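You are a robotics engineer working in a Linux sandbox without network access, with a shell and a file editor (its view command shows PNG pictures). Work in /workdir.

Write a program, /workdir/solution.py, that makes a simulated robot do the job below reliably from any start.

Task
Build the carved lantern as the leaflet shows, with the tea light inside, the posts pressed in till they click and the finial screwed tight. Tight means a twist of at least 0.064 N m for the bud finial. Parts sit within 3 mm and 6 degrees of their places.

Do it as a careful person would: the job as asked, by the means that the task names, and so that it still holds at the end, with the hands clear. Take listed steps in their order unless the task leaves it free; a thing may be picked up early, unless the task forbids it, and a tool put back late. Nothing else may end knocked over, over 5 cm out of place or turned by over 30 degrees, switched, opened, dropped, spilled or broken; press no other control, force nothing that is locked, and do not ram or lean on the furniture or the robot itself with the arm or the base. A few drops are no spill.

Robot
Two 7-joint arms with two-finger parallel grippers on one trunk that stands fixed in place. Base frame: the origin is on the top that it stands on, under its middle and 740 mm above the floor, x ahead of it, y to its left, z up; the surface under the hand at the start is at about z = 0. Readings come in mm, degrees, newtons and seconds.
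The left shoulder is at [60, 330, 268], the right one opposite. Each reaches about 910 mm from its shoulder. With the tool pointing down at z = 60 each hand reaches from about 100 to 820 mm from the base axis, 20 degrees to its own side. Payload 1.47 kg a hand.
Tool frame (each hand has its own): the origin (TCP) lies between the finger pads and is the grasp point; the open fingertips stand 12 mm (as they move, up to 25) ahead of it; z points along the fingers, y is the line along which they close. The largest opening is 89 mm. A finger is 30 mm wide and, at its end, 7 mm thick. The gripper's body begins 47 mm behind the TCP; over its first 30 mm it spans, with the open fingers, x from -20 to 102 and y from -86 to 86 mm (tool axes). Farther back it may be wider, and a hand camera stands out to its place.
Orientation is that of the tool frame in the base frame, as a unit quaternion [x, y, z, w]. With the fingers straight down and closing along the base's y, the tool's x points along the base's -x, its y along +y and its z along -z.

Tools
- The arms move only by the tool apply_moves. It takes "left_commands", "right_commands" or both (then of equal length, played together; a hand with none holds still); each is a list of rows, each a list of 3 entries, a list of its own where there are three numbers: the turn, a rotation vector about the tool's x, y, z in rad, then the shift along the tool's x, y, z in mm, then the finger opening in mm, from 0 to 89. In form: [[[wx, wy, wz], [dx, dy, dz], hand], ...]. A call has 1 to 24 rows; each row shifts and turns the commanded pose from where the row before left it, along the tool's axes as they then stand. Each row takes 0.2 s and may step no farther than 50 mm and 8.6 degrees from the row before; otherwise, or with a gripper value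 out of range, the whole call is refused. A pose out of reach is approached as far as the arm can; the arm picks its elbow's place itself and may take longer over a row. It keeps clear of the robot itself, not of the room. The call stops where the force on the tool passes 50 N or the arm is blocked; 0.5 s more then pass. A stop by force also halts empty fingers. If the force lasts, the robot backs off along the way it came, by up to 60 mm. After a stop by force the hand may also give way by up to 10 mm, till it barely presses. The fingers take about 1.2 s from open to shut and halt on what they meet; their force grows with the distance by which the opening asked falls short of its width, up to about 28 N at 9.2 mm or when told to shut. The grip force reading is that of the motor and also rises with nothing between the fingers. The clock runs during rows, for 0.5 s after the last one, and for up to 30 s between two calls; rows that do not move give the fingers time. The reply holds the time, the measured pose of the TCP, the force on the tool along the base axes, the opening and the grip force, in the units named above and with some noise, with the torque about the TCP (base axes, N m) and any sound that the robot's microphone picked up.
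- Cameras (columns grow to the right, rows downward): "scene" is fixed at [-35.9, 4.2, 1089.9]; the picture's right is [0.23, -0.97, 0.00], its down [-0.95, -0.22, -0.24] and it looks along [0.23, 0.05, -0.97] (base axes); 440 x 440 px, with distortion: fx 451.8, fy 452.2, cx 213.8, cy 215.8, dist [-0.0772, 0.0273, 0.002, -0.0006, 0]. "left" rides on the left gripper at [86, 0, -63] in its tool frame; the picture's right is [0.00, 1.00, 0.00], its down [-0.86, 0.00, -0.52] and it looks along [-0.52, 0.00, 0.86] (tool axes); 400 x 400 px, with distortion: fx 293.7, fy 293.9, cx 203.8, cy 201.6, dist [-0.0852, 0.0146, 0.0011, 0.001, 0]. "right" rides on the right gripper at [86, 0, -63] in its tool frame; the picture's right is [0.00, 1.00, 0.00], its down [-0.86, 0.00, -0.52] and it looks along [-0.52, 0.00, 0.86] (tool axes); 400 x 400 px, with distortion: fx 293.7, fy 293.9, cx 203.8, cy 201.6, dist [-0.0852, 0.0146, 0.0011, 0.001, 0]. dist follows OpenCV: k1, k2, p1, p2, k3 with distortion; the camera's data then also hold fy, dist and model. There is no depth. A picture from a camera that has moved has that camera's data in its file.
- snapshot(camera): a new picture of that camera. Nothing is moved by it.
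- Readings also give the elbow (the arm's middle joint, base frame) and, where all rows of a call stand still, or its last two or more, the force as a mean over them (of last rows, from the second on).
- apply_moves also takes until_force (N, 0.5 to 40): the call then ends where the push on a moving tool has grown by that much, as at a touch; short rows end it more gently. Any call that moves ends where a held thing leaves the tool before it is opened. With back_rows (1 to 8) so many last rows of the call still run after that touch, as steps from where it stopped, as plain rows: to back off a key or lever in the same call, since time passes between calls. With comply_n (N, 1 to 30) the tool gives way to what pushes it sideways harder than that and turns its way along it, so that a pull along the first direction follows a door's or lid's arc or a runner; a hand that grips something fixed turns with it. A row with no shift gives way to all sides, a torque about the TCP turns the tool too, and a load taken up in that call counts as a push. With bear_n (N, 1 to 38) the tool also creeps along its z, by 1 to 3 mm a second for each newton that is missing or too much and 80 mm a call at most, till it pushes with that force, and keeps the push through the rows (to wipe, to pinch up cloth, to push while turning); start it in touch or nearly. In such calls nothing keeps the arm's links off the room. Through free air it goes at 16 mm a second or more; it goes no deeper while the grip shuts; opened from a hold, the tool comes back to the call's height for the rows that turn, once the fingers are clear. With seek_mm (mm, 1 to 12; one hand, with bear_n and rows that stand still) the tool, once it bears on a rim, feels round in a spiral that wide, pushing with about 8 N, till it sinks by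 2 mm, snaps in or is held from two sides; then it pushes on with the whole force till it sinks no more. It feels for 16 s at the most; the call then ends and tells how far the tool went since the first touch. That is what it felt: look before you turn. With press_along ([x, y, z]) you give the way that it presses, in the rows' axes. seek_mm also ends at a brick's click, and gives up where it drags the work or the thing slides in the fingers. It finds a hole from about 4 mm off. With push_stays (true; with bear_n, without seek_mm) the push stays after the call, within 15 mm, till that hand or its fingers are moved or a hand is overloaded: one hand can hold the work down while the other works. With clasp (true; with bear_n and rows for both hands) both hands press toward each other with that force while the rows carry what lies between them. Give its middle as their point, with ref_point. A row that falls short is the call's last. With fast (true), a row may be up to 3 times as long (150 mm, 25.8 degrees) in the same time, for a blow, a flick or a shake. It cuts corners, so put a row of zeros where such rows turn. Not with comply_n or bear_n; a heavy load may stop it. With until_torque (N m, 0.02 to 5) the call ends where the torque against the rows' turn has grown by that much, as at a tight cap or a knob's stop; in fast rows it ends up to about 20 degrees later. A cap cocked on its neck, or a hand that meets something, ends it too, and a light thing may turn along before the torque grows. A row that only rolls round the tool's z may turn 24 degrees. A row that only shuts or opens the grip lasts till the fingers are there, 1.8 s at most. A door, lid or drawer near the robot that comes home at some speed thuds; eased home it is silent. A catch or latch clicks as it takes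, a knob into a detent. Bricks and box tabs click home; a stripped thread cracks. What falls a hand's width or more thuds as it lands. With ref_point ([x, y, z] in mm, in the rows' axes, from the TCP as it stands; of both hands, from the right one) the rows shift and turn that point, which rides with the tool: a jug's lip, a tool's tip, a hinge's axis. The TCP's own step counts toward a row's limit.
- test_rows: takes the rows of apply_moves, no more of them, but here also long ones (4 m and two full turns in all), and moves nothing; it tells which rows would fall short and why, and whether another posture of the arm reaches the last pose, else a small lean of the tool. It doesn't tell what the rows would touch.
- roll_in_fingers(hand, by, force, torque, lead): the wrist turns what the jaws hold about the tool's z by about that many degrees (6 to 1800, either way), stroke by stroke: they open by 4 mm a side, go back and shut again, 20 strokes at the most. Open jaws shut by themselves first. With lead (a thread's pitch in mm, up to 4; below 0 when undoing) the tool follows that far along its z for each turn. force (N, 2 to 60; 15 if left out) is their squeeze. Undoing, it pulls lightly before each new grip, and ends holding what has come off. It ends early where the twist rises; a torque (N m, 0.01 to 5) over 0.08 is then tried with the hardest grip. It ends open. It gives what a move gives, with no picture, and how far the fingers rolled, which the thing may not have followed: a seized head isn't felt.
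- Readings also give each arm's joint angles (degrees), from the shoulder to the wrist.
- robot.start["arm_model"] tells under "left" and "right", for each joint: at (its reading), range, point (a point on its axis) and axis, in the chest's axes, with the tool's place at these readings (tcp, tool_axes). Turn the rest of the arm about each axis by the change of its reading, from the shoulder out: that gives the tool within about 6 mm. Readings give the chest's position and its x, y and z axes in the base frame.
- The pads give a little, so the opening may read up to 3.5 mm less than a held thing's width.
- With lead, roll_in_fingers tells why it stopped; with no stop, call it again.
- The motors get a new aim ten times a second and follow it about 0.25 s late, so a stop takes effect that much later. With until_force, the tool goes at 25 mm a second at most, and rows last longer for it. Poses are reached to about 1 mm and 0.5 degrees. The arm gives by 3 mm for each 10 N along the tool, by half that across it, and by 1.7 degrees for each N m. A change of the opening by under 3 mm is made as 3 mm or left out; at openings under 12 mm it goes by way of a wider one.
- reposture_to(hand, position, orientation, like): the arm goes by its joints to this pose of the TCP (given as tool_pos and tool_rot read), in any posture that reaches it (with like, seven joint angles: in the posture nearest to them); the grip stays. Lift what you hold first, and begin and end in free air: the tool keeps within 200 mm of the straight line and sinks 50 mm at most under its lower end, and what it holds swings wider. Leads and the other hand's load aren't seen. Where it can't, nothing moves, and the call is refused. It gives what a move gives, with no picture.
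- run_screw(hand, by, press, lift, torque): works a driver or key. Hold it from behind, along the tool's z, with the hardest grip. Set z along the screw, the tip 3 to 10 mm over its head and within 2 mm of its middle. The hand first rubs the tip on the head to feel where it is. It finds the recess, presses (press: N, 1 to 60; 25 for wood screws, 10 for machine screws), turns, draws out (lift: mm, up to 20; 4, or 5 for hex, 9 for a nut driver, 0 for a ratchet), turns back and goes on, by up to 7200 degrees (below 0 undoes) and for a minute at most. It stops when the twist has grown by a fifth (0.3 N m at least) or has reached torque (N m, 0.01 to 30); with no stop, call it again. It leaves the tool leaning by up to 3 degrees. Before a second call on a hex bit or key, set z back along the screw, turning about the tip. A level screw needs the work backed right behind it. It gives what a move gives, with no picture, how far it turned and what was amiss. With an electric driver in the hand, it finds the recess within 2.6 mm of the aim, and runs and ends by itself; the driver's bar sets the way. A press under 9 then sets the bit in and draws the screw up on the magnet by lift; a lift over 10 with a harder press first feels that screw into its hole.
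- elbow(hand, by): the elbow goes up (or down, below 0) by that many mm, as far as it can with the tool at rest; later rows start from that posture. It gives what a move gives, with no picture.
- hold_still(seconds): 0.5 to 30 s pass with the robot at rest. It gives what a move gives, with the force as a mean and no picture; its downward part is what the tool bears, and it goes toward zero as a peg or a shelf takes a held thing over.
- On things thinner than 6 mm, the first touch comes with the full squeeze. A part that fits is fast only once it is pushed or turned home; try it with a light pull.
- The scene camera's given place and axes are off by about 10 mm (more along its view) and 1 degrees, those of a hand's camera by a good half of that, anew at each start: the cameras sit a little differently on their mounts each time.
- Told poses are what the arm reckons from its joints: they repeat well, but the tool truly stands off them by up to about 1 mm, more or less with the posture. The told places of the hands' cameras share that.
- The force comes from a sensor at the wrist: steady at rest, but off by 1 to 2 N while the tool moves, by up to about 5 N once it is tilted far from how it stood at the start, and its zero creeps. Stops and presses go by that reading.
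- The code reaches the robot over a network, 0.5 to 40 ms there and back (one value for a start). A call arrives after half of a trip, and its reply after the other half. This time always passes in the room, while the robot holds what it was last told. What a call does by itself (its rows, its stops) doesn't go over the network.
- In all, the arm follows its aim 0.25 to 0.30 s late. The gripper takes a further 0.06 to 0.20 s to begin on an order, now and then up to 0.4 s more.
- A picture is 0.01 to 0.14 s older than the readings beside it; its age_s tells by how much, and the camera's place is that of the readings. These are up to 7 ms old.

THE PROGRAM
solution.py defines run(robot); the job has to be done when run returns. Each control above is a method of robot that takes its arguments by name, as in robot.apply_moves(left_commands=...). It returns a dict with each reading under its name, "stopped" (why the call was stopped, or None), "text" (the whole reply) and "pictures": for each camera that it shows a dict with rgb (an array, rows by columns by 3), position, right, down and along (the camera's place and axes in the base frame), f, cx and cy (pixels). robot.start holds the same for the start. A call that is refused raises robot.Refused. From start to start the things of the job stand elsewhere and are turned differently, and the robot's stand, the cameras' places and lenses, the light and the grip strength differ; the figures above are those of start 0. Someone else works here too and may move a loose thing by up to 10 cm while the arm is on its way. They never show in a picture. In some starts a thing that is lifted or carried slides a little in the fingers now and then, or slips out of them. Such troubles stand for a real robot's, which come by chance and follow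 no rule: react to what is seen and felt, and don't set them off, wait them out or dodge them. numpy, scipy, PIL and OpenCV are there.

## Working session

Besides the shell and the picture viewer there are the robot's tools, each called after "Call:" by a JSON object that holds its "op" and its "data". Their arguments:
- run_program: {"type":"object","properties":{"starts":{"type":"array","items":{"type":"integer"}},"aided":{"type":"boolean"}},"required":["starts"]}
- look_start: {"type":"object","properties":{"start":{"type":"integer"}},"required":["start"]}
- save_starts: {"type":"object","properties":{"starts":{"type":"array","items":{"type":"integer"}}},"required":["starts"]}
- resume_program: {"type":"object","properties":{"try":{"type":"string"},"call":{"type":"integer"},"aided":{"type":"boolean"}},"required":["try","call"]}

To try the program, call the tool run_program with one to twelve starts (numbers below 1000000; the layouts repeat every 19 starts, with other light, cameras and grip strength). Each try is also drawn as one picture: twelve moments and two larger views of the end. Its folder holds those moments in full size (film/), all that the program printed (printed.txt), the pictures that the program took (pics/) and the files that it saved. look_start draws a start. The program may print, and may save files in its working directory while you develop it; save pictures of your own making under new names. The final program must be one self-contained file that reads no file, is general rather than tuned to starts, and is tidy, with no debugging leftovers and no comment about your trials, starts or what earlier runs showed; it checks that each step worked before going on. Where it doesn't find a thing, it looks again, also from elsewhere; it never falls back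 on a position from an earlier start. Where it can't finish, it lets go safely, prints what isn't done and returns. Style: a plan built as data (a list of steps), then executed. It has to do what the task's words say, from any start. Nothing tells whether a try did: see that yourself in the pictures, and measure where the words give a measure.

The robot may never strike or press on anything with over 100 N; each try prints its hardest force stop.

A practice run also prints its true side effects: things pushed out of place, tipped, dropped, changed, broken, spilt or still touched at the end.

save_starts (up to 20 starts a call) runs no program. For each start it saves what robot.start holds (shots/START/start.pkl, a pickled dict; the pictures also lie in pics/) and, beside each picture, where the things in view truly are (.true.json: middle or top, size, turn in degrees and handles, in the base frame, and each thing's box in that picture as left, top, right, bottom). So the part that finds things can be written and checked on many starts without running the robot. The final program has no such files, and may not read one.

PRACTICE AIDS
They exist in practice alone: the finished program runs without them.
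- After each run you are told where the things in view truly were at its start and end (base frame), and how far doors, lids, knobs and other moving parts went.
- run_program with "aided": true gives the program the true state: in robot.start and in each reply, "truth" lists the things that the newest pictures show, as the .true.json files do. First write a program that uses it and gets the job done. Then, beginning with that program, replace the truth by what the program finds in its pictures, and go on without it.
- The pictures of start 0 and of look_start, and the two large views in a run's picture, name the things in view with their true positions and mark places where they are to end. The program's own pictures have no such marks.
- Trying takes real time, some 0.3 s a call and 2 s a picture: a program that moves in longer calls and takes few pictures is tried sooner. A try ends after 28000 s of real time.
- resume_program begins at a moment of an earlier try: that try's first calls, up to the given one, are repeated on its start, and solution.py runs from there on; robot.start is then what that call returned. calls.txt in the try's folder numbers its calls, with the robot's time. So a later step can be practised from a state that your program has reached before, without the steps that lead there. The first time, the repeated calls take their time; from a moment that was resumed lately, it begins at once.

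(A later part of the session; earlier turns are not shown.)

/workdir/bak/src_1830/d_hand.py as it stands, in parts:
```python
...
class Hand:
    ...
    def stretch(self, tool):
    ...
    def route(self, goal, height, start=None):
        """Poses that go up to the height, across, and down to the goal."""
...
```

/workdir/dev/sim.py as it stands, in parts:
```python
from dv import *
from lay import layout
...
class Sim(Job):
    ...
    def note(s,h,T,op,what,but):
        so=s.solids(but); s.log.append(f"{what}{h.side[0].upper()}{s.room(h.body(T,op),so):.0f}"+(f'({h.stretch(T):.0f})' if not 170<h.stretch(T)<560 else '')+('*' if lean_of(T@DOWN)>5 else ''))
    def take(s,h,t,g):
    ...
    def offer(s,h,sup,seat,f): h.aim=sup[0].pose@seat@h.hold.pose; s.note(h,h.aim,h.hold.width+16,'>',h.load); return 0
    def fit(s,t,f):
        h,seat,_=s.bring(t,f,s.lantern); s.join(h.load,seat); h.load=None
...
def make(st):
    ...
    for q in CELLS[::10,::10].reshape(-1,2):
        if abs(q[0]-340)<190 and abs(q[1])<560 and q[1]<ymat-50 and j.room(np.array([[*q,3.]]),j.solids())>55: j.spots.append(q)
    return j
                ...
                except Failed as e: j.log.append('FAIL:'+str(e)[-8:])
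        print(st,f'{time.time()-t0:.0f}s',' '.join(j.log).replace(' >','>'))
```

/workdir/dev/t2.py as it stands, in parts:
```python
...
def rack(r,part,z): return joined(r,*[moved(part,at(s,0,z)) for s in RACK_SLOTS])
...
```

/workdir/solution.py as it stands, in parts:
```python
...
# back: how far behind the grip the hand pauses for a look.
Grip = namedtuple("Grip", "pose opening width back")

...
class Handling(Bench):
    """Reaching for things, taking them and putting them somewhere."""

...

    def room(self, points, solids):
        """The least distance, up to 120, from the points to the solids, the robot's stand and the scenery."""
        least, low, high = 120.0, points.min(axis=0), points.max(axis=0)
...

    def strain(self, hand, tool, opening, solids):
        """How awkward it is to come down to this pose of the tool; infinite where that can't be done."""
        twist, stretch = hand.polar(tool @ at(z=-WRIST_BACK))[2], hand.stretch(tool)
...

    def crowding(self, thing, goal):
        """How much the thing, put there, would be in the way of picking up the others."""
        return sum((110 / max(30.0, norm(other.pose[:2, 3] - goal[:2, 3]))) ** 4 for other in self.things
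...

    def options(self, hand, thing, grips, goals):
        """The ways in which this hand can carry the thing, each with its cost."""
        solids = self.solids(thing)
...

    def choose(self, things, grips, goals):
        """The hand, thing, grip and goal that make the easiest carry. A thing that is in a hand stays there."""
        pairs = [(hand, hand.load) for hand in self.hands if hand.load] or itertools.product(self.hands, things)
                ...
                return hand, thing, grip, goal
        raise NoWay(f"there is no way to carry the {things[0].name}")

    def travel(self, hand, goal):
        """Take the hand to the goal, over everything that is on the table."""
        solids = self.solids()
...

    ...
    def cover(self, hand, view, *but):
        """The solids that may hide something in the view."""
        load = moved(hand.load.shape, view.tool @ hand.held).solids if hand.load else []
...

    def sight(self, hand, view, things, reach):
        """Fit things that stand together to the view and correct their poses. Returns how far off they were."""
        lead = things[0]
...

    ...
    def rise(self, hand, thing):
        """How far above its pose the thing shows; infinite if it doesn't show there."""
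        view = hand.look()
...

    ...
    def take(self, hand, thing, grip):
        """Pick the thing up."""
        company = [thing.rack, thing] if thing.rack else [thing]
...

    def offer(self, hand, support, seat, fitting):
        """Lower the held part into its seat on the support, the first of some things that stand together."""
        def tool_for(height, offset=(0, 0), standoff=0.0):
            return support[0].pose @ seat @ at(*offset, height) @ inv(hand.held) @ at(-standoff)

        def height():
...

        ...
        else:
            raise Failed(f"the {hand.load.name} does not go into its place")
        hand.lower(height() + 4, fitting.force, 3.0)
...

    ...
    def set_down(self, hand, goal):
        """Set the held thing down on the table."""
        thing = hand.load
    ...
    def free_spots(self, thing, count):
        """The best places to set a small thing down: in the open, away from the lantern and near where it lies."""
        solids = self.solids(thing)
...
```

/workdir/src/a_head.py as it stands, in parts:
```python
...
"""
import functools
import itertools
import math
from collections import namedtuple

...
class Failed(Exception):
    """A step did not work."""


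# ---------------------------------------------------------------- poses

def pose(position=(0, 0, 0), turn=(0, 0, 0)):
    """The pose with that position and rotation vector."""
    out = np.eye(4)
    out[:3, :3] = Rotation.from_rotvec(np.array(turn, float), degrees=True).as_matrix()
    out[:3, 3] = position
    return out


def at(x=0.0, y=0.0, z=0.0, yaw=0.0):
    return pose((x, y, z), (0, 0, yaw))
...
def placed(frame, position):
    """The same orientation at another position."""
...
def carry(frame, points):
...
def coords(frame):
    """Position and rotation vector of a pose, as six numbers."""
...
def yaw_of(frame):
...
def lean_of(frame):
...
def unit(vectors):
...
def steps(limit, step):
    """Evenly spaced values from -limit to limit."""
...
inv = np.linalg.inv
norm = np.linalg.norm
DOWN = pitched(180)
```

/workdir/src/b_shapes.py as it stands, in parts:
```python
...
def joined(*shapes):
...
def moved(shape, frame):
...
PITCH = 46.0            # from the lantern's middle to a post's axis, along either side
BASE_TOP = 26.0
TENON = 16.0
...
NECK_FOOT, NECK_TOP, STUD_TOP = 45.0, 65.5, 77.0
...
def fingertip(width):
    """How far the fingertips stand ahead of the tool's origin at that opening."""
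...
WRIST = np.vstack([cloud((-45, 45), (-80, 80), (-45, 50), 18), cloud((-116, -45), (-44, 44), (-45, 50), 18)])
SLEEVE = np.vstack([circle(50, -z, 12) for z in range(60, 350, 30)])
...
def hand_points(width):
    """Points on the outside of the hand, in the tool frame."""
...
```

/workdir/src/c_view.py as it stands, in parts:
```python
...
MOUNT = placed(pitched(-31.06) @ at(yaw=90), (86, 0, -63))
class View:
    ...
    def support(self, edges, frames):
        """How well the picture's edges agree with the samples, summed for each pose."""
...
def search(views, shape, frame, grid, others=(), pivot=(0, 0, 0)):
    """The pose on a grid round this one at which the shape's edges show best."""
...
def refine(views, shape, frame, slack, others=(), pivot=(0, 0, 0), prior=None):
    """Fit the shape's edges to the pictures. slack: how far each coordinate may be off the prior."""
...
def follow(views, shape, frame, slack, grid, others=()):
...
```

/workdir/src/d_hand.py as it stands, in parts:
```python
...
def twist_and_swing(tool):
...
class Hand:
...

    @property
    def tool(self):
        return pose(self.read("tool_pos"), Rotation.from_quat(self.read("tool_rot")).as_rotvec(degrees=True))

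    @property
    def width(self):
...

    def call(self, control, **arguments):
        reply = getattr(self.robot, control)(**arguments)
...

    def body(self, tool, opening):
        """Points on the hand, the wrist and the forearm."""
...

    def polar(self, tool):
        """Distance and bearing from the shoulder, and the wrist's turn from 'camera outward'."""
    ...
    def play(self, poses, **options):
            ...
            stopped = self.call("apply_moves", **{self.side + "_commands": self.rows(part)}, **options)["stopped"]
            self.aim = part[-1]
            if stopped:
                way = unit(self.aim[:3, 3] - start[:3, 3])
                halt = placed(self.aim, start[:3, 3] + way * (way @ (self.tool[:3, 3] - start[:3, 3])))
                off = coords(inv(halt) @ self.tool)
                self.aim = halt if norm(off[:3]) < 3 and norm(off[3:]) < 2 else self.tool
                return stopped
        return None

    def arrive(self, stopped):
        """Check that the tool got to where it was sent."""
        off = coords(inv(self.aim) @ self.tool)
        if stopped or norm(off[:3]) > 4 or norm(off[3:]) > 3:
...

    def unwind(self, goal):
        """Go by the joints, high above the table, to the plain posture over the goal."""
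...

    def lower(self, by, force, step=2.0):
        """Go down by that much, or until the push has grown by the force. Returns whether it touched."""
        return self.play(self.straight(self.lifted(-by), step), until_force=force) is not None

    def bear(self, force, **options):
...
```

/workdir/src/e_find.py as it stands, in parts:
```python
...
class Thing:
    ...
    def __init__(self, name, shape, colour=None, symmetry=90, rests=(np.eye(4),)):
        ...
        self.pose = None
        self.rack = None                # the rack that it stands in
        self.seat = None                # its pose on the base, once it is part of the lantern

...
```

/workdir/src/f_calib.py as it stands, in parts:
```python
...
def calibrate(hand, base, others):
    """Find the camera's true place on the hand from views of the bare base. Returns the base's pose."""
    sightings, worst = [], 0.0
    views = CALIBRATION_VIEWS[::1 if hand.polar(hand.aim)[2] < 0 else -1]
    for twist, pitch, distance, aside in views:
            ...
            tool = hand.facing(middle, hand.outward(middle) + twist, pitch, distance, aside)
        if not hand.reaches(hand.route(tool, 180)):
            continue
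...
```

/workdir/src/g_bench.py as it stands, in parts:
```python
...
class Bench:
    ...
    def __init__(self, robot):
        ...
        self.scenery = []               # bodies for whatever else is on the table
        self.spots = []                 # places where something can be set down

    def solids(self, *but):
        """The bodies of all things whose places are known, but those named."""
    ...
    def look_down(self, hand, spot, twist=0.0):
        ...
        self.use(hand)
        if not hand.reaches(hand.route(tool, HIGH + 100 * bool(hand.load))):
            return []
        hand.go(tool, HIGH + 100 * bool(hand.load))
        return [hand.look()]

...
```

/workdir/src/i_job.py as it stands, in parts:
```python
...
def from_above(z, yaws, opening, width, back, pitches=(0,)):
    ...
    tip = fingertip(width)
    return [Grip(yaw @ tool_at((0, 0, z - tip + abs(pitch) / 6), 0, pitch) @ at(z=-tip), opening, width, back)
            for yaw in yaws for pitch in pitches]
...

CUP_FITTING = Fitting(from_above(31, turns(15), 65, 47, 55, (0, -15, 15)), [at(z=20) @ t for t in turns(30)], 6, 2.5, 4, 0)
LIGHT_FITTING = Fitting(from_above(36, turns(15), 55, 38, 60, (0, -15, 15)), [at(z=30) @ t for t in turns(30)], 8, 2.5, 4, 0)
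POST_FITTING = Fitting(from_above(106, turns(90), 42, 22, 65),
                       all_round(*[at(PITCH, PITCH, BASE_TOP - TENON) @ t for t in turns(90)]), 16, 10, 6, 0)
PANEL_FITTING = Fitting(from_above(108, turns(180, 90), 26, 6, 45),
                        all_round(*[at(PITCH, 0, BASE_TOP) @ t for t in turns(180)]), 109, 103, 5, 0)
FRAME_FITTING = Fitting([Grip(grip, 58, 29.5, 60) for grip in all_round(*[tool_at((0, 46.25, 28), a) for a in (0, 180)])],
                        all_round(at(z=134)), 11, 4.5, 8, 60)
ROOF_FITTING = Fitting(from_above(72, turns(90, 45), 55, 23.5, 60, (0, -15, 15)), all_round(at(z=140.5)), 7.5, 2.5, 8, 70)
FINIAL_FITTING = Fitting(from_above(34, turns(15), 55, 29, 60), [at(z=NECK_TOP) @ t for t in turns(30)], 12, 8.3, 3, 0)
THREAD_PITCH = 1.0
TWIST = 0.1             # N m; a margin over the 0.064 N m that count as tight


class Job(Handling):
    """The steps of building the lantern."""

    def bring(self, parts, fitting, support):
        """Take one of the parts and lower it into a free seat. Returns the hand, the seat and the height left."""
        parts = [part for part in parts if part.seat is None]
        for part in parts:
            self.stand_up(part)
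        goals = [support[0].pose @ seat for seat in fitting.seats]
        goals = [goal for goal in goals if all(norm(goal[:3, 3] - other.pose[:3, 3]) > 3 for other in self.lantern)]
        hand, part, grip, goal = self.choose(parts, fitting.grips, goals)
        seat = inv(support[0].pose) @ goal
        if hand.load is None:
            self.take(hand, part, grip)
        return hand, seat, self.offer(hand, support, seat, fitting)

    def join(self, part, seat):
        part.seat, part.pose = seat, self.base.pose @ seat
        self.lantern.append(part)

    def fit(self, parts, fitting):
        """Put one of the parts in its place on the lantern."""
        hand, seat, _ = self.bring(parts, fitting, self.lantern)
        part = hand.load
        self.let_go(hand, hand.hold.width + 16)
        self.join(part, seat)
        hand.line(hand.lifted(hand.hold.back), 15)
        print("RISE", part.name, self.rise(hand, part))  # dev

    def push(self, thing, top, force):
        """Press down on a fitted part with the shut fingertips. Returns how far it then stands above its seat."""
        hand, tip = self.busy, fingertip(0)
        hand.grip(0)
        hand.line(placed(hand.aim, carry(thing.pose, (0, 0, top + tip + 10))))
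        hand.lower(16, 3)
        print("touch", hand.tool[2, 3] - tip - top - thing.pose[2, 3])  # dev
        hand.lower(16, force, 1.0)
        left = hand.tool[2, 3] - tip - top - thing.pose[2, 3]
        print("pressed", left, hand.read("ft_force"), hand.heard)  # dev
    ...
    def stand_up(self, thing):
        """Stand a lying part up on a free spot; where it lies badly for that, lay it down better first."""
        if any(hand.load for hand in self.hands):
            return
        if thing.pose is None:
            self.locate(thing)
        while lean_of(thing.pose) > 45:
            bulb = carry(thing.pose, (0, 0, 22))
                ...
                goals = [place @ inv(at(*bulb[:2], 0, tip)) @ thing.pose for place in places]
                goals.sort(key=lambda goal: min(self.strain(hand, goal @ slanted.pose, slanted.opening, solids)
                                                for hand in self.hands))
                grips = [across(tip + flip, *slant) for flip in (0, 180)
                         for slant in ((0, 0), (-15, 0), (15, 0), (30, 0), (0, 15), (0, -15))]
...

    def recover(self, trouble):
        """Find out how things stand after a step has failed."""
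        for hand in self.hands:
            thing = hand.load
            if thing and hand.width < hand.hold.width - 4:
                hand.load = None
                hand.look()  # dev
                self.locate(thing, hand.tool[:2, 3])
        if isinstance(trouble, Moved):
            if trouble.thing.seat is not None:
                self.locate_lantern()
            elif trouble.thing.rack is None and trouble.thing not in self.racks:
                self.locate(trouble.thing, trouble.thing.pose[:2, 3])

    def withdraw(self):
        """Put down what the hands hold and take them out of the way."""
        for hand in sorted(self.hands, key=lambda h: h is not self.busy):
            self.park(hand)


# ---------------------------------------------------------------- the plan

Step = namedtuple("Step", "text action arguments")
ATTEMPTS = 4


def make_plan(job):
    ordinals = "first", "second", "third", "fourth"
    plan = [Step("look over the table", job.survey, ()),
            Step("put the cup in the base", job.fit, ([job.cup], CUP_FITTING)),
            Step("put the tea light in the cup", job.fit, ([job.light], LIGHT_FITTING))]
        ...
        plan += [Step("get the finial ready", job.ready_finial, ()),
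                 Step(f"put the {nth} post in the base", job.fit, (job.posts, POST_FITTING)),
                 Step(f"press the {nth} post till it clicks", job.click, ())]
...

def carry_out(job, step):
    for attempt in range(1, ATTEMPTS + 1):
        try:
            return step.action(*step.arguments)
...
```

```bash
cd /workdir; python3 - <<'E'
p='src/a_head.py'; s=open(p).read()
s=s.replace('''    """A step did not work."""
''','''    """A step did not work."""


class NoWay(Failed):
    """Neither hand has the room or the reach for something."""


class Moved(Failed):
    """A thing is not where it was last seen."""

    def __init__(self, thing):
        super().__init__(f"the {thing.name} is not where it was")
        self.thing = thing
''')
open(p,'w').write(s)

p='src/d_hand.py'; s=open(p).read()
s=s.replace('''            self.aim = part[-1]
            if stopped:
                way = unit(self.aim[:3, 3] - start[:3, 3])
                halt = placed(self.aim, start[:3, 3] + way * (way @ (self.tool[:3, 3] - start[:3, 3])))
                off = coords(inv(halt) @ self.tool)
                self.aim = halt if norm(off[:3]) < 3 and norm(off[3:]) < 2 else self.tool
                return stopped
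        return None
''','''            self.aim = part[-1]
            if stopped:
                way = unit(self.aim[:3, 3] - start[:3, 3])
                halt = placed(self.aim, start[:3, 3] + way * (way @ (self.tool[:3, 3] - start[:3, 3])))
                off = coords(inv(halt) @ self.tool)
                self.aim = halt if norm(off[:3]) < 3 and norm(off[3:]) < 2 else self.tool
            if self.load and self.empty:
                raise Failed(f"the {self.load.name} slipped out of the fingers")
            if stopped:
                return stopped
        return None
''')
s=s.replace('''    def call(self, control''','''    @property
    def empty(self):
        return self.width < 2.5

    def call(self, control''')
s=s.replace('''    def unwind(self, goal):''','''    def can_go(self, goal, height):
        return (self.posture(goal).span < STRETCH
                and self.reaches(self.across(goal, height) + self.straight(goal, start=self.raised(goal, height))))

    def unwind(self, goal):''')
s=s.replace('''    def lower(self, by, force, step=2.0):
        """Go down by that much, or until the push has grown by the force. Returns whether it touched."""
        return self.play(self.straight(self.lifted(-by), step), until_force=force) is not None
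''','''    def ease(self, goal, force, step=5.0):
        """Go slowly to the goal, or until the push has grown by the force. Returns whether it touched."""
        return self.play(self.straight(goal, step), until_force=force) is not None

    def lower(self, by, force, step=2.0):
        return self.ease(self.lifted(-by), force, step)
''')
open(p,'w').write(s)

p='src/f_calib.py'; s=open(p).read()
s=s.replace("if not hand.reaches(hand.route(tool, 180)):","if not hand.can_go(tool, 180):")
s=s.replace("    sightings, worst = [], 0.0\n","    sightings, worst, hand.mount = [], 0.0, MOUNT\n")
open(p,'w').write(s)

p='src/g_bench.py'; s=open(p).read()
s=s.replace('''        if not hand.reaches(hand.route(tool, HIGH + 100 * bool(hand.load))):
            return []
        hand.go(tool, HIGH + 100 * bool(hand.load))
''','''        if not hand.poised():
            hand.unwind(hand.aim)
        if not hand.can_go(tool, HIGH + 100 * bool(hand.load)):
            return []
        hand.go(tool, HIGH + 100 * bool(hand.load))
''')
open(p,'w').write(s)

p='src/e_find.py'; s=open(p).read()
s=s.replace('''        self.rack = None                # the rack that it stands in
''','''        self.origin = None              # the pose from which it was last taken
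        self.rack = None                # the rack that it stands in, or was taken from
''')
open(p,'w').write(s)
E
cat > src/h_job.py <<'E'


# ---------------------------------------------------------------- handling the parts

# pose: the tool in the thing's frame; opening: of the fingers before they shut; width: of what they then hold;
# back: how far behind the grip the hand pauses for a look.
Grip = namedtuple("Grip", "pose opening width back")

# seats: the poses that the part may take on its support; entry: how far above its seat it can first meet a rim;
# inside: the height under which it is past that rim; forces: with which it is lowered home, one after the other;
# standoff: how far the hand stands back to look past the part.
Fitting = namedtuple("Fitting", "grips seats entry inside forces standoff")

# Sideways offsets with which a part is offered to its place, one for each attempt.
OFFERS = ((0, 0), (0, 0), (0.8, 0), (0, 0.8), (-0.8, 0), (0, -0.8), (1.5, 1.5), (-1.5, -1.5), (1.5, -1.5), (-1.5, 1.5))
SLIDE_ROOM = 42.0       # kept free under a held part between two looks, as it may slide down in the fingers
SEATED = 2.2            # a part stands no higher than this above its seat
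RACKING = Fitting((), (), 18, 10, (4,), 0)


class Handling(Bench):
    """Reaching for things, taking them and putting them somewhere."""

    # ------------------------------------------------------------ room and reach

    def room(self, points, solids):
        """The least distance, up to 120, from the points to the solids, the robot's stand and the scenery."""
        least, low, high = 120.0, points.min(axis=0), points.max(axis=0)
        for planes in solids + FIXTURES + self.scenery:
            if (np.minimum(planes[:, :3] * low, planes[:, :3] * high).sum(axis=1) + planes[:, 3]).max() < least:
                least = min(least, (planes[:, :3] @ points.T + planes[:, 3:]).max(axis=0).min())
        return least

    def strain(self, hand, tool, opening, solids):
        """How awkward it is to come down to this pose of the tool; infinite where that can't be done."""
        posture = hand.posture(tool)
        if not (easy(posture) and easy(hand.posture(at(z=60) @ tool)) and easy(hand.posture(hand.raised(tool, HIGH)))):
            return math.inf
        points = hand.body(tool, opening)
        shifts = (0, 0, 0), (0, 0, 30), (0, 0, 90), -55 * tool[:3, 2]
        room = self.room(np.vstack([points + shift for shift in shifts]), solids)
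        arm_room = min(self.room(points[-len(WRIST) - len(SLEEVE):], solids), points[-len(WRIST) - len(SLEEVE):, 2].min())
        if room < 4 or arm_room < 20 or points[:, 2].min() < 0.8:
            return math.inf
        tried = sum(norm(coords(inv(tool) @ other) / (10, 10, 10, 25, 25, 25)) < 1 for other in self.tried[hand.side])
        return ((posture.joints[6] / 120) ** 4 + (posture.joints[4] / 50) ** 4 + (posture.span / 450) ** 4
                + (FOLDED / posture.span) ** 4 + lean_of(tool @ DOWN) / 8 + (max(0.0, 20 - room) / 8) ** 2 + 3 * tried)

    def crowding(self, thing, goal):
        """How much the thing, put there, would be in the way of picking up the others."""
        return sum((110 / max(30.0, norm(other.pose[:2, 3] - goal[:2, 3]))) ** 4 for other in self.things
                   if other is not thing and other.pose is not None and other.seat is None and other not in self.racks)

    def options(self, hand, thing, grips, goals):
        """The ways in which this hand can carry the thing, each with its cost."""
        solids = self.solids(thing)
        picks = [(0.0, hand.hold)] if hand.load else [
            (self.strain(hand, thing.pose @ grip.pose, grip.opening, solids), grip) for grip in grips]
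        for pick, grip in sorted(picks, key=lambda pick: pick[0])[:8]:
            for goal in goals if pick < math.inf else ():
                tool = goal @ (inv(hand.held) if hand.load else grip.pose)
                cost = pick + self.strain(hand, tool, grip.width + 16, solids)
                if cost < math.inf:
                    yield cost + self.crowding(thing, goal) + 0.5 * (hand is not self.busy), hand, thing, grip, goal

    def choose(self, things, grips, goals):
        """The hand, thing, grip and goal that make the easiest carry. A thing that is in a hand stays there."""
        pairs = [(hand, hand.load) for hand in self.hands if hand.load] or itertools.product(self.hands, things)
        options = [option for hand, thing in pairs for option in self.options(hand, thing, grips, goals)]
        if not options:
            raise NoWay(f"there is no way to carry the {things[0].name}")
        cost, hand, thing, grip, goal = min(options, key=lambda option: option[0])
        print("choose", thing.name, hand.side, round(cost, 2), hand.load or hand.posture(thing.pose @ grip.pose).joints.round(), hand.posture(goal @ grip.pose).joints.round())  # dev
        self.use(hand)
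        return hand, thing, grip, goal

    def travel(self, hand, goal):
        """Take the hand to the goal, over everything that is on the table."""
        solids = self.solids()
        tallest = max(carry(t.pose, t.shape.edges[:, :3])[:, 2].max() for t in self.things if t.pose is not None)
        hang = max(tool[2, 3] - hand.outline(tool)[:, 2].min() for tool in (hand.aim, goal))
        for height in tallest + hang + (SLIDE_ROOM if hand.load else 25) + np.array([0, 45, 105]):
            poses = hand.across(goal, height)
            if all(self.room(hand.outline(tool), solids) > 10 for tool in poses if tool[2, 3] > height - 1):
                break
        hand.go(goal, height)

    # ------------------------------------------------------------ looking

    def cover(self, hand, view, *but):
        """The solids that may hide something in the view."""
        load = moved(hand.load.shape, view.tool @ hand.held).solids if hand.load else []
        return self.solids(*but) + load

    def sight(self, hand, view, things, reach):
        """Fit things that stand together to the view and correct their poses. Returns how far off they were."""
        lead = things[0]
        spot = at(*carry(lead.pose, lead.shape.edges[:, :3]).mean(axis=0)[:2])
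        shape = joined(*[moved(thing.shape, inv(spot) @ thing.pose) for thing in things])
        turns = lead.symmetry or lean_of(lead.pose) > 30
        grid = (steps(reach, 1.5), steps(reach, 1.5), 0, 0, 0, steps(reach, 1.5) if turns else 0)
        print("sight", lead.name, end="")  # dev
        fit = follow([view], shape, spot, (0.8, 0.8, 0.3, 0, 0, 0.5 * bool(turns)), grid,
                     self.cover(hand, view, *things))
        if fit.score < 0.33 or fit.count < 15:
            raise Moved(lead)
        for thing in things:
            thing.pose = fit.pose @ inv(spot) @ thing.pose
        return norm(fit.pose[:2, 3] - spot[:2, 3]) + 0.3 * abs(yaw_of(fit.pose))

    def sight_load(self, hand, view):
        """Fit the held thing to the view: it may have slid and tipped between the fingers. Returns how far it slid."""
        shape, tips = moved(hand.load.shape, hand.held), bool(hand.load.symmetry)
        slack = np.array([0.5, 0.3, 0.4, 0.2 * tips, 0.3 * tips, 0.3 * tips])
        grid = (steps(5, 1), 0, steps(8, 1), 0, steps(9, 1.5) if tips else 0, 0)
        overlap = fingertip(hand.width) - shape.edges[:, 2].min()
        print("load", end="")  # dev
        best = follow([view], shape, view.tool, slack, grid)
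        for slide in np.arange(13, min(overlap, SLIDE_ROOM + 10), 13):
            fit = refine([view], shape, search([view], shape, view.tool @ at(z=slide), grid), 3.0 * (slack > 0))
            print("   slide", slide, coords(inv(view.tool) @ fit.pose), round(fit.score, 2), fit.count)  # dev
            best = fit if fit.score > best.score + 0.1 else best
        change = inv(view.tool) @ best.pose
        hand.held = change @ hand.held
        return norm(change[:3, 3])

    def rise(self, hand, thing):
        """How far above its pose the thing shows; infinite if it doesn't show there."""
        view = hand.look()
        print("rise", thing.name, end="")  # dev
        fit = follow([view], thing.shape, thing.pose, (0.6, 0.6, 1, 0, 0, 0.5 * bool(thing.symmetry)),
                     (0, 0, np.arange(-2.0, 25), 0, 0, 0), self.cover(hand, view, thing))
        return fit.pose[2, 3] - thing.pose[2, 3] if fit.score > 0.33 else math.inf

    # ------------------------------------------------------------ taking and placing

    def take(self, hand, thing, grip):
        """Pick the thing up."""
        company = [thing.rack, thing] if thing.rack else [thing]
        hand.opening = grip.opening
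        self.tried[hand.side].append(thing.pose @ grip.pose)
        self.travel(hand, thing.pose @ grip.pose @ at(z=-grip.back))
        if self.sight(hand, hand.look(), company, 6) > 6:
            raise Moved(thing)
        goal = thing.pose @ grip.pose
        hand.line(goal @ at(z=8 - grip.back))
        try:
            if hand.ease(goal, 5, 8) or self.sight(hand, hand.look(), company, 6) > 3:
                raise Moved(thing)
            hand.grip(0)
            if abs(hand.width - grip.width) > 4:
                hand.grip(grip.opening)
                raise Moved(thing)
        except Moved:
            hand.line(goal @ at(z=-grip.back))
            raise
        before = inv(hand.tool) @ thing.pose
        if not thing.rack:
            self.spots.append(thing.pose[:2, 3])
        hand.load, hand.hold, hand.held = thing, grip, at(y=-(before @ grip.pose)[1, 3]) @ before
        thing.origin, thing.pose = thing.pose, None
        hand.heard = ""
        hand.line(hand.lifted(25), 8)

    def offer(self, hand, support, seat, fitting):
        """Lower the held part into its seat on the support, the first of some things that stand together.

        Returns the height above the seat at which it stopped.
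        """
        def tool_for(height, offset=(0, 0), standoff=0.0):
            return support[0].pose @ seat @ at(*offset, height) @ inv(hand.held) @ at(-standoff)

        def height():
            print("  at", coords(inv(support[0].pose @ seat) @ hand.tool @ hand.held))  # dev
            return (inv(support[0].pose @ seat) @ hand.tool @ hand.held)[2, 3]

        def look(reach):
            view = hand.look()
            self.sight_load(hand, view)
            self.sight(hand, view, support, reach)

        clear = fitting.entry + (25 if fitting.standoff else SLIDE_ROOM)
        self.tried[hand.side].append(tool_for(0))
        self.travel(hand, tool_for(clear, standoff=fitting.standoff))
        look(9)
        for number, offset in enumerate(OFFERS):
            if not fitting.standoff:
                hand.ease(tool_for(fitting.entry + 7), 4)
                look(3)
            elif number:
                hand.line(tool_for(clear), 12)
                hand.line(tool_for(clear, standoff=fitting.standoff), 25)
                look(3)
            hand.line(tool_for(clear if fitting.standoff else fitting.entry + 7, offset), 12)
            print("offer", offset)  # dev
            if not hand.ease(tool_for(fitting.entry + 2, offset), 4):
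                if not hand.ease(tool_for(fitting.inside - 3, offset), 3, 1.0):
                    break
            if self.sight_load(hand, hand.look()) < 2:
                if height() > fitting.inside:
                    hand.bear(5)
                if height() > fitting.inside:
                    hand.bear(5, seek_mm=2)
            if height() < fitting.inside:
                break
            hand.line(hand.lifted(6))
        else:
            raise Failed(f"the {hand.load.name} does not go into its place")
        for force in fitting.forces:
            hand.lower(max(height(), 0) + 4, force, 3.0)
            if height() < SEATED:
                break
        return height()

    def let_go(self, hand, opening):
        hand.load.pose, hand.load = hand.tool @ hand.held, None
        hand.grip(opening)

    def set_down(self, hand, goal):
        """Set the held thing down on the table."""
        thing = hand.load
        self.tried[hand.side].append(goal @ inv(hand.held))
        self.travel(hand, at(z=SLIDE_ROOM) @ goal @ inv(hand.held))
        self.sight_load(hand, hand.look())
        if not hand.ease(at(z=4) @ goal @ inv(hand.held), 4):
            hand.lower(9, 2, 1.0)
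        print("set down", coords(inv(goal) @ hand.tool @ hand.held))  # dev
        self.let_go(hand, hand.hold.opening)
        thing.pose = placed(goal, (*thing.pose[:2, 3], goal[2, 3]))
        hand.line(hand.aim @ at(z=-50), 10)

    def put_back(self, hand):
        """Return the held thing to where it was taken from."""
        thing = hand.load
        if thing.rack is None:
            return self.set_down(hand, thing.origin)
        self.offer(hand, [thing.rack], inv(thing.rack.pose) @ thing.origin, RACKING)
        self.let_go(hand, hand.hold.opening)
        thing.pose = thing.origin
        hand.line(hand.aim @ at(z=-hand.hold.back), 15)

    def free_spots(self, thing, count):
        """The best places to set a small thing down: in the open, away from the lantern and near where it lies."""
        solids = self.solids(thing)

        def merit(spot):
            room = min(self.room(np.array([(*spot, z)]), solids) for z in (5.0, 60.0, 120.0))
            lantern = norm(spot - self.base.pose[:2, 3])
            return min(room, 110) + min(lantern - 240, 0) - 0.1 * norm(spot - thing.pose[:2, 3]) - 1000 * (room < 45)

        chosen = []
        for spot in sorted(self.spots, key=merit, reverse=True):
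            if len(chosen) < count and merit(spot) > -500 and all(norm(spot - other) > 70 for other in chosen):
                chosen.append(spot)
        return chosen
E
python3 - <<'E'
p='/workdir/src/g_bench.py'; s=open(p).read()
s=s.replace('''        self.spots = []                 # places where something can be set down
''','''        self.spots = []                 # places where something can be set down
        self.tried = defaultdict(list)  # for each hand, the poses that it has tried in the present step
''')
open(p,'w').write(s)
p='/workdir/src/a_head.py'; s=open(p).read()
s=s.replace("from collections import namedtuple","from collections import defaultdict, namedtuple")
open(p,'w').write(s)
p='/workdir/src/i_job.py'; s=open(p).read()
old=s[s.index('CUP_FITTING ='):s.index('THREAD_PITCH')]
s=s.replace(old,'''CUP_FITTING = Fitting(from_above(31, turns(15), 65, 47, 55, (0, -15, 15)),
                      [at(z=20) @ t for t in turns(30)], 6, 2.5, (4, 8), 0)
LIGHT_FITTING = Fitting(from_above(36, turns(15), 55, 38, 60, (0, -15, 15)),
                        [at(z=30) @ t for t in turns(30)], 8, 2.5, (4, 8), 0)
POST_FITTING = Fitting(from_above(106, turns(90), 42, 22, 65, (0, -15, 15)),
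                       all_round(*[at(PITCH, PITCH, BASE_TOP - TENON) @ t for t in turns(90)]), 16, 10, (6,), 0)
PANEL_FITTING = Fitting(from_above(92, turns(180, 90), 26, 6, 58),
                        all_round(*[at(PITCH, 0, BASE_TOP) @ t for t in turns(180)]), 109, 103, (5, 12), 0)
FRAME_FITTING = Fitting([grip._replace(pose=side @ grip.pose) for side in all_round(at(y=46.25))
                         for grip in from_above(27.5, turns(180), 58, 29.5, 60, (0, -15, 15))],
                        all_round(at(z=134)), 11, 4.5, (8, 15), 60)
ROOF_FITTING = Fitting(from_above(72, turns(90, 45), 55, 23.5, 60, (0, -15, 15)),
                       all_round(at(z=140.5)), 7.5, 2.5, (8, 15), 70)
FINIAL_FITTING = Fitting(from_above(34, turns(15), 55, 29, 60), [at(z=NECK_TOP) @ t for t in turns(30)], 12, 8.3, (3,), 0)
''')
s=s.replace("z - tip + abs(pitch) / 6","z - tip + abs(pitch) / 5")
old=s[s.index('    def bring(self'):s.index('    def push(self')]
s=s.replace(old,'''    def bring(self, parts, fitting, support):
        """Take one of the parts and lower it into a free seat. Returns the hand, the seat and the height left."""
        parts = [part for part in parts if part.seat is None]
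        if not any(self.busy.load and self.busy.hold is grip for grip in fitting.grips):
            for part in parts:
                self.stand_up(part)
        goals = [support[0].pose @ seat for seat in fitting.seats]
        goals = [goal for goal in goals if all(norm(goal[:3, 3] - other.pose[:3, 3]) > 3 for other in self.lantern)]
        hand, part, grip, goal = self.choose(parts, fitting.grips, goals)
        seat = inv(support[0].pose) @ goal
        if hand.load is None:
            self.take(hand, part, grip)
        return hand, seat, self.offer(hand, support, seat, fitting)

    def join(self, part, seat):
        part.seat, part.pose, part.rack = seat, self.base.pose @ seat, None
        self.lantern.append(part)

    def fit(self, parts, fitting, allowance=SEATED):
        """Put one of the parts in its place on the lantern, and see that it stands no higher than allowed."""
        hand, seat, _ = self.bring(parts, fitting, self.lantern)
        part = hand.load
        self.let_go(hand, hand.hold.width + 16)
        part.pose, part.rack = self.base.pose @ seat, None
        hand.line(hand.aim @ at(z=-hand.hold.back), 15)
        left = self.rise(hand, part)
        print("RISE", part.name, left)  # dev
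        if left == math.inf:
            raise Moved(part)
        if left > allowance:
            part.pose = at(z=left) @ part.pose
            raise Failed(f"the {part.name} is not seated")
        self.join(part, seat)

''')
s=s.replace('''        hand.line(placed(hand.aim, carry(thing.pose, (0, 0, top + tip + 10))))
        hand.lower(16, 3)
''','''        hand.line(tool_at(carry(thing.pose, (0, 0, top + tip + 16)), twist_and_swing(hand.aim)[0]))
        hand.lower(22, 3)
''')
s=s.replace('''        if any(hand.load for hand in self.hands):
            return
        if thing.pose is None:
            self.locate(thing)
''','''        if self.busy.load:
            self.put_back(self.busy)
        if thing.pose is None:
            self.locate(thing)
''')
old=s[s.index('    def recover(self'):s.index('# ---------------------------------------------------------------- the plan')]
s=s.replace(old,'''    def recover(self, trouble):
        """Find out how things stand after a step has failed."""
        hand, thing = self.busy, self.busy.load
        if thing and hand.empty:
            hand.load = thing.rack = None
            hand.look()  # dev
            self.locate(thing, hand.tool[:2, 3])
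        if isinstance(trouble, Moved):
            if trouble.thing.seat is not None:
                self.locate_lantern()
            elif trouble.thing.rack is None and trouble.thing not in self.racks:
                self.locate(trouble.thing, trouble.thing.pose[:2, 3])

    def withdraw(self):
        """Put down what a hand still holds, and take both hands out of the way."""
        hand = self.busy
        with contextlib.suppress(Failed, hand.robot.Refused):
            if hand.load and not hand.empty:
                self.put_back(hand)
        with contextlib.suppress(Failed, hand.robot.Refused):
            if hand.load and not hand.empty:
                hand.lower(HIGH, 3, 15)
                self.let_go(hand, hand.hold.opening)
        hand.load = None
        for hand in sorted(self.hands, key=lambda h: h is not self.busy):
            with contextlib.suppress(Failed, hand.robot.Refused):
                self.park(hand)


''')
s=s.replace("job.fit, (job.posts, POST_FITTING))","job.fit, (job.posts, POST_FITTING, POST_FITTING.inside))")
s=s.replace('''def carry_out(job, step):
''','''def carry_out(job, step):
    job.tried.clear()
''')
open(p,'w').write(s)
p='/workdir/src/a_head.py'; s=open(p).read()
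s=s.replace("import functools\n","import contextlib\nimport functools\n")
open(p,'w').write(s)
p='/workdir/dev/sim.py'; s=open(p).read()
s=s.replace("({h.stretch(T):.0f})' if not 170<h.stretch(T)<560","({h.posture(T).span:.0f})' if not 170<h.posture(T).span<560").replace("def fit(s,t,f):","def fit(s,t,f,a=0):")
open(p,'w').write(s)
E
cd dev; time python3 sim.py
```

```text
Still running in the background as job /tmp/bash_jobs.1000/c82df6d30e95 (pid 3937).
```

```bash
cat /tmp/bash_jobs.1000/c82df6d30e95/stdout /tmp/bash_jobs.1000/c82df6d30e95/stderr; top -b -n1 | head -12
```

```text
top - 18:28:28 up  3:59,  0 users,  load average: 1.49, 1.35, 0.82
Tasks: 82 total, 2 running, 80 sleep, 0 d-sleep, 0 stopped, 0 zombie
%Cpu(s):100.0 us,  0.0 sy,  0.0 ni,  0.0 id,  0.0 wa,  0.0 hi,  0.0 si,  0.0 st 
MiB Mem :   3984.7 total,   3672.2 free,    346.4 used,    180.2 buff/cache     
MiB Swap:      0.0 total,      0.0 free,      0.0 used.   3638.3 avail Mem 

  PID USER      PR  NI    VIRT    RES    SHR S  %CPU  %MEM     TIME+ COMMAND
 3942 agent     20   0  504180 105424  51176 R 195.6   2.6  15:23.05 python3.13
    1 root      10 -10   65376  13376  10076 S   0.0   0.3   0:33.62 process_a+
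    2 root      20   0       0      0      0 S   0.0   0.0   0:00.00 kthreadd
    3 root      20   0       0      0      0 S   0.0   0.0   0:00.00 pool_work+
    4 root       0 -20       0      0      0 I   0.0   0.0   0:00.00 kworker/R+
```

```bash
kill -- -$(cat /tmp/bash_jobs.1000/c82df6d30e95/pid); cd /workdir; python3 - <<'E'
p='src/d_hand.py'; s=open(p).read()
old=s[s.index('    def body(self'):s.index('    def polar(self')]
s=s.replace(old,'''    def arm(self, tool):
        """Points on the wrist and the forearm."""
        posture = self.posture(tool)
        return np.vstack([carry(posture.wrist, WRIST), carry(posture.forearm, SLEEVE)])

    def outline(self, tool):
        """Points on the hand and its load."""
        if self.load is None:
            return carry(tool, hand_points(round(self.opening)))
        return carry(tool, np.vstack([hand_points(round(self.width)), carry(self.held, self.load.shape.edges[::3, :3])]))

''')
open(p,'w').write(s)
p='src/h_job.py'; s=open(p).read()
old=s[s.index('    def room(self'):s.index('    def crowding(self')]
s=s.replace(old,'''    def room(self, points, solids, limit=25.0):
        """The least distance, up to the limit, from the points to the solids, the robot's stand and the scenery."""
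        least, low, high = limit, points.min(axis=0), points.max(axis=0)
        for planes in solids + FIXTURES + self.scenery:
            gaps = np.minimum(planes[:, :3] * low, planes[:, :3] * high).sum(axis=1) + planes[:, 3]
            if gaps.max() < least:
                side = planes[gaps.argmax()]
                near = points[points @ side[:3] + side[3] < least]
                least = (planes[:, :3] @ near.T + planes[:, 3:]).max(axis=0).min(initial=least)
        return least

    def strain(self, hand, tool):
        """How awkward it is for the arm to come down to this pose of the tool; infinite where it can't."""
        posture = hand.posture(tool)
        if not (easy(posture) and easy(hand.posture(at(z=60) @ tool)) and easy(hand.posture(hand.raised(tool, HIGH)))):
            return math.inf
        tried = sum(norm(coords(inv(tool) @ other) / (10, 10, 10, 25, 25, 25)) < 1 for other in self.tried[hand.side])
        return ((posture.joints[6] / 120) ** 4 + (posture.joints[4] / 50) ** 4 + (posture.span / 450) ** 4
                + (FOLDED / posture.span) ** 4 + lean_of(tool @ DOWN) / 8 + 3 * tried)

    def squeeze(self, hand, tool, opening, solids):
        """How tight it is for the hand to come down to this pose; infinite where it would touch something."""
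        points, arm = carry(tool, hand_points(round(opening))), hand.arm(tool)
        if points[:, 2].min() < 0.8 or min(arm[:, 2].min(), self.room(arm, solids)) < 20:
            return math.inf
        shifts = (0, 0, 0), (0, 0, 30), (0, 0, 90), -55 * tool[:3, 2]
        room = self.room(np.vstack([points + shift for shift in shifts]), solids, 20.0)
        return ((20 - room) / 8) ** 2 if room > 4 else math.inf

''')
old=s[s.index('    def options(self'):s.index('    def travel(self')]
s=s.replace(old,'''    def choose(self, things, grips, goals):
        """The hand, thing, grip and goal that make the easiest carry. A thing that is in a hand stays there."""
        known = {}

        def rate(measure, hand, tool, *more):
            key = measure, hand, (tool.round(2) + 0.0).tobytes()
            if key not in known:
                known[key] = measure(hand, tool, *more)
            return known[key]

        load, options = self.busy.load, []
        for hand, thing in [(self.busy, load)] if load else itertools.product(self.hands, things):
            crowdings = [self.crowding(thing, goal) + 0.5 * (hand is not self.busy) for goal in goals]
            for grip in [hand.hold._replace(pose=inv(hand.held))] if load else grips:
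                pick = 0.0 if load else self.strain(hand, thing.pose @ grip.pose)
                options += [(pick + crowding + rate(self.strain, hand, goal @ grip.pose), hand, thing, grip, goal)
                            for goal, crowding in zip(goals, crowdings) if pick < math.inf]
        solids = {thing: self.solids(thing) for thing in things}
        least, best = math.inf, None
        for cost, hand, thing, grip, goal in sorted(options, key=lambda option: option[0]):
            if not load and cost < least:
                cost += rate(self.squeeze, hand, thing.pose @ grip.pose, grip.opening, solids[thing])
            if cost < least:
                cost += rate(self.squeeze, hand, goal @ grip.pose, grip.width + 16, solids[thing])
            if cost < least:
                least, best = cost, (hand, thing, grip, goal)
        if best is None:
            raise NoWay(f"there is no way to carry the {things[0].name}")
        hand, thing, grip, goal = best  # dev
        print("choose", thing.name, hand.side, round(least, 2), load or hand.posture(thing.pose @ grip.pose).joints.round(), hand.posture(goal @ grip.pose).joints.round())  # dev
        self.use(best[0])
        return best

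''')
s=s.replace('''            poses = hand.across(goal, height)
            if all(self.room(hand.outline(tool), solids) > 10 for tool in poses if tool[2, 3] > height - 1):
''','''            poses = [tool for tool in hand.across(goal, height) if tool[2, 3] > height - 1]
            if all(self.room(points(tool), solids) > 10 for tool in poses for points in (hand.outline, hand.arm)):
''')
s=s.replace("room = min(self.room(np.array([(*spot, z)]), solids) for z in (5.0, 60.0, 120.0))","room = self.room(np.array([(*spot, z) for z in (5.0, 60.0, 120.0)]), solids, 110.0)").replace("return min(room, 110) + min(lantern","return room + min(lantern")
open(p,'w').write(s)
p='src/i_job.py'; s=open(p).read()
s=s.replace('''                goals.sort(key=lambda goal: min(self.strain(hand, goal @ slanted.pose, slanted.opening, solids)
                                                for hand in self.hands))
''','''                goals.sort(key=lambda goal: min(self.strain(hand, goal @ slanted.pose)
                                                + self.squeeze(hand, goal @ slanted.pose, slanted.opening, solids)
                                                for hand in self.hands))
''')
open(p,'w').write(s)
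p='dev/sim.py'; s=open(p).read()
s=s.replace("s.room(h.body(T,op),so)","s.room(carry(T,hand_points(round(op))),so,99)").replace("from dv import *","import os; os.environ['OPENBLAS_NUM_THREADS']='1'\nfrom dv import *")
s=s.replace("np.array([[*q,3.]]),j.solids())","np.array([[*q,3.]]),j.solids(),99)").replace(".replace(' >','>'))",".replace(' >','>'),flush=True)")
open(p,'w').write(s)
E
cd dev; (timeout 500 python3 sim.py 0 1 2 3 4 5 6 7 8 9 > /tmp/s1 & timeout 500 python3 sim.py 10 11 12 13 14 15 16 17 18 > /tmp/s2; wait); cat /tmp/s1 /tmp/s2
```

```text
10 3s cupL17>L5 ligR52>R6 finR4>R83 finR83>R78 finR78>R88 finR99*>R99* posL18>L40 posL18>L20 posL18>L40 posL65>L20 panR8>R16 panR46>R16 panR8>R16 panR49>R16 fraL56(585)*>L18* rooR47(581)>R40 finR99>R11
```

```bash
cd /workdir/dev; cat > k2.py <<'E'
import os; os.environ['OPENBLAS_NUM_THREADS']='1'
from dv import *
class Fake:
    start=pickle.load(open('/workdir/shots/0/start.pkl','rb'))
h=Hand(Fake,dict(Fake.start),'left')
for r in (200,300,400,500,600):
    for tw in (0,30,60,90,120,150):
        T=tool_at((60+r,330,30),180+tw,60); ps=[h.posture(t) for t in (T,at(z=60)@T,h.raised(T,HIGH))]
        print(r,tw,*[f"{p.joints[4:].round()} {p.span:.0f}" for p in ps],round(h.arm(T)[:,2].min()),all(map(easy,ps)))
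E
python3 k2.py
```

```text
200 0 [-172.   56. -177.] 55 [ 176.  -42. -177.] 27 [-122. -102.   78.] 188 92 False
200 30 [ -90.   60. -177.] 115 [-53.  92. 129.] 46 [-54. 131. 111.] 213 92 False
200 60 [-64.  62. 177.] 192 [-55.  72. 162.] 169 [-47. 116. 126.] 267 92 False
200 90 [-45.  68. 174.] 265 [-40.  77. 165.] 253 [-37. 118. 141.] 336 90 False
200 120 [-28.  74. 174.] 326 [-26.  84. 168.] 319 [-26. 123. 153.] 397 90 False
200 150 [-14.  80. 177.] 365 [-13.  89. 174.] 361 [-14. 128. 165.] 437 92 False
300 0 [  -1. -116.    3.] 187 [  -2. -106.    3.] 130 [-3. 30.  3.] 129 20 False
300 30 [ 63. -73.  42.] 192 [ 70. -66.  30.] 159 [-61.  61.  84.] 198 4 True
300 60 [-79.  61. 171.] 254 [-73.  65. 159.] 234 [-57.  91. 117.] 292 88 False
300 90 [-51.  70. 165.] 336 [-49.  76. 159.] 326 [-45. 107. 132.] 384 85 False
300 120 [-32.  81. 168.] 411 [-30.  88. 162.] 404 [-32. 119. 147.] 465 87 False
300 150 [-16.  90. 174.] 461 [-15.  97. 171.] 458 [-17. 130. 162.] 519 90 False
400 0 [ -1. -90.   3.] 233 [ -2. -80.   3.] 191 [-4. -2.  3.] 191 20 False
400 30 [ 52. -71.  21.] 265 [ 59. -64.   9.] 242 [-73.  39.  93.] 263 6 False
400 60 [-85.  60. 162.] 328 [-80.  62. 153.] 313 [-63.  77. 114.] 349 84 False
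400 90 [-56.  73. 159.] 417 [-53.  77. 153.] 407 [-50. 101. 129.] 451 83 False
400 120 [-34.  88. 159.] 498 [-34.  94. 156.] 493 [-37. 120. 138.] 539 83 False
400 150 [-17. 102. 168.] 557 [-17. 107. 165.] 554 [-21. 138. 156.] 604 87 False
500 0 [ -2. -72.   3.] 307 [ -2. -64.   3.] 276 [  0. -12.  -0.] 275 20 True
500 30 [ 52. -62.   3.] 355 [ 56. -57.  -3.] 334 [-80.  33.  99.] 346 20 False
500 60 [-86.  59. 153.] 408 [-83.  60. 147.] 397 [-66.  71. 111.] 421 80 False
500 90 [-57.  77. 150.] 500 [-55.  80. 144.] 491 [-53.  99. 123.] 526 79 False
500 120 [-36.  99. 150.] 587 [-36. 103. 147.] 583 [-43. 127. 129.] 620 79 False
500 150 [-22. 129. 156.] 652 [-22. 134. 156.] 650 [-26. 144. 150.] 634 81 False
600 0 [ -2. -57.   3.] 392 [ -3. -51.   3.] 368 [ -3. -13.   3.] 368 20 True
600 30 [ 56. -52. -12.] 451 [ 61. -49. -18.] 437 [-81.  31.  99.] 431 12 False
600 60 [-85.  58. 144.] 493 [-81.  59. 138.] 483 [-67.  68. 108.] 502 78 False
600 90 [-56.  82. 138.] 583 [-56.  85. 135.] 577 [-55. 101. 114.] 605 77 True
600 120 [-41. 116. 135.] 677 [-42. 120. 132.] 673 [-45. 129. 126.] 634 77 False
600 150 [-22. 129. 156.] 751 [-24. 133. 153.] 748 [-26. 144. 150.] 634 81 False
```

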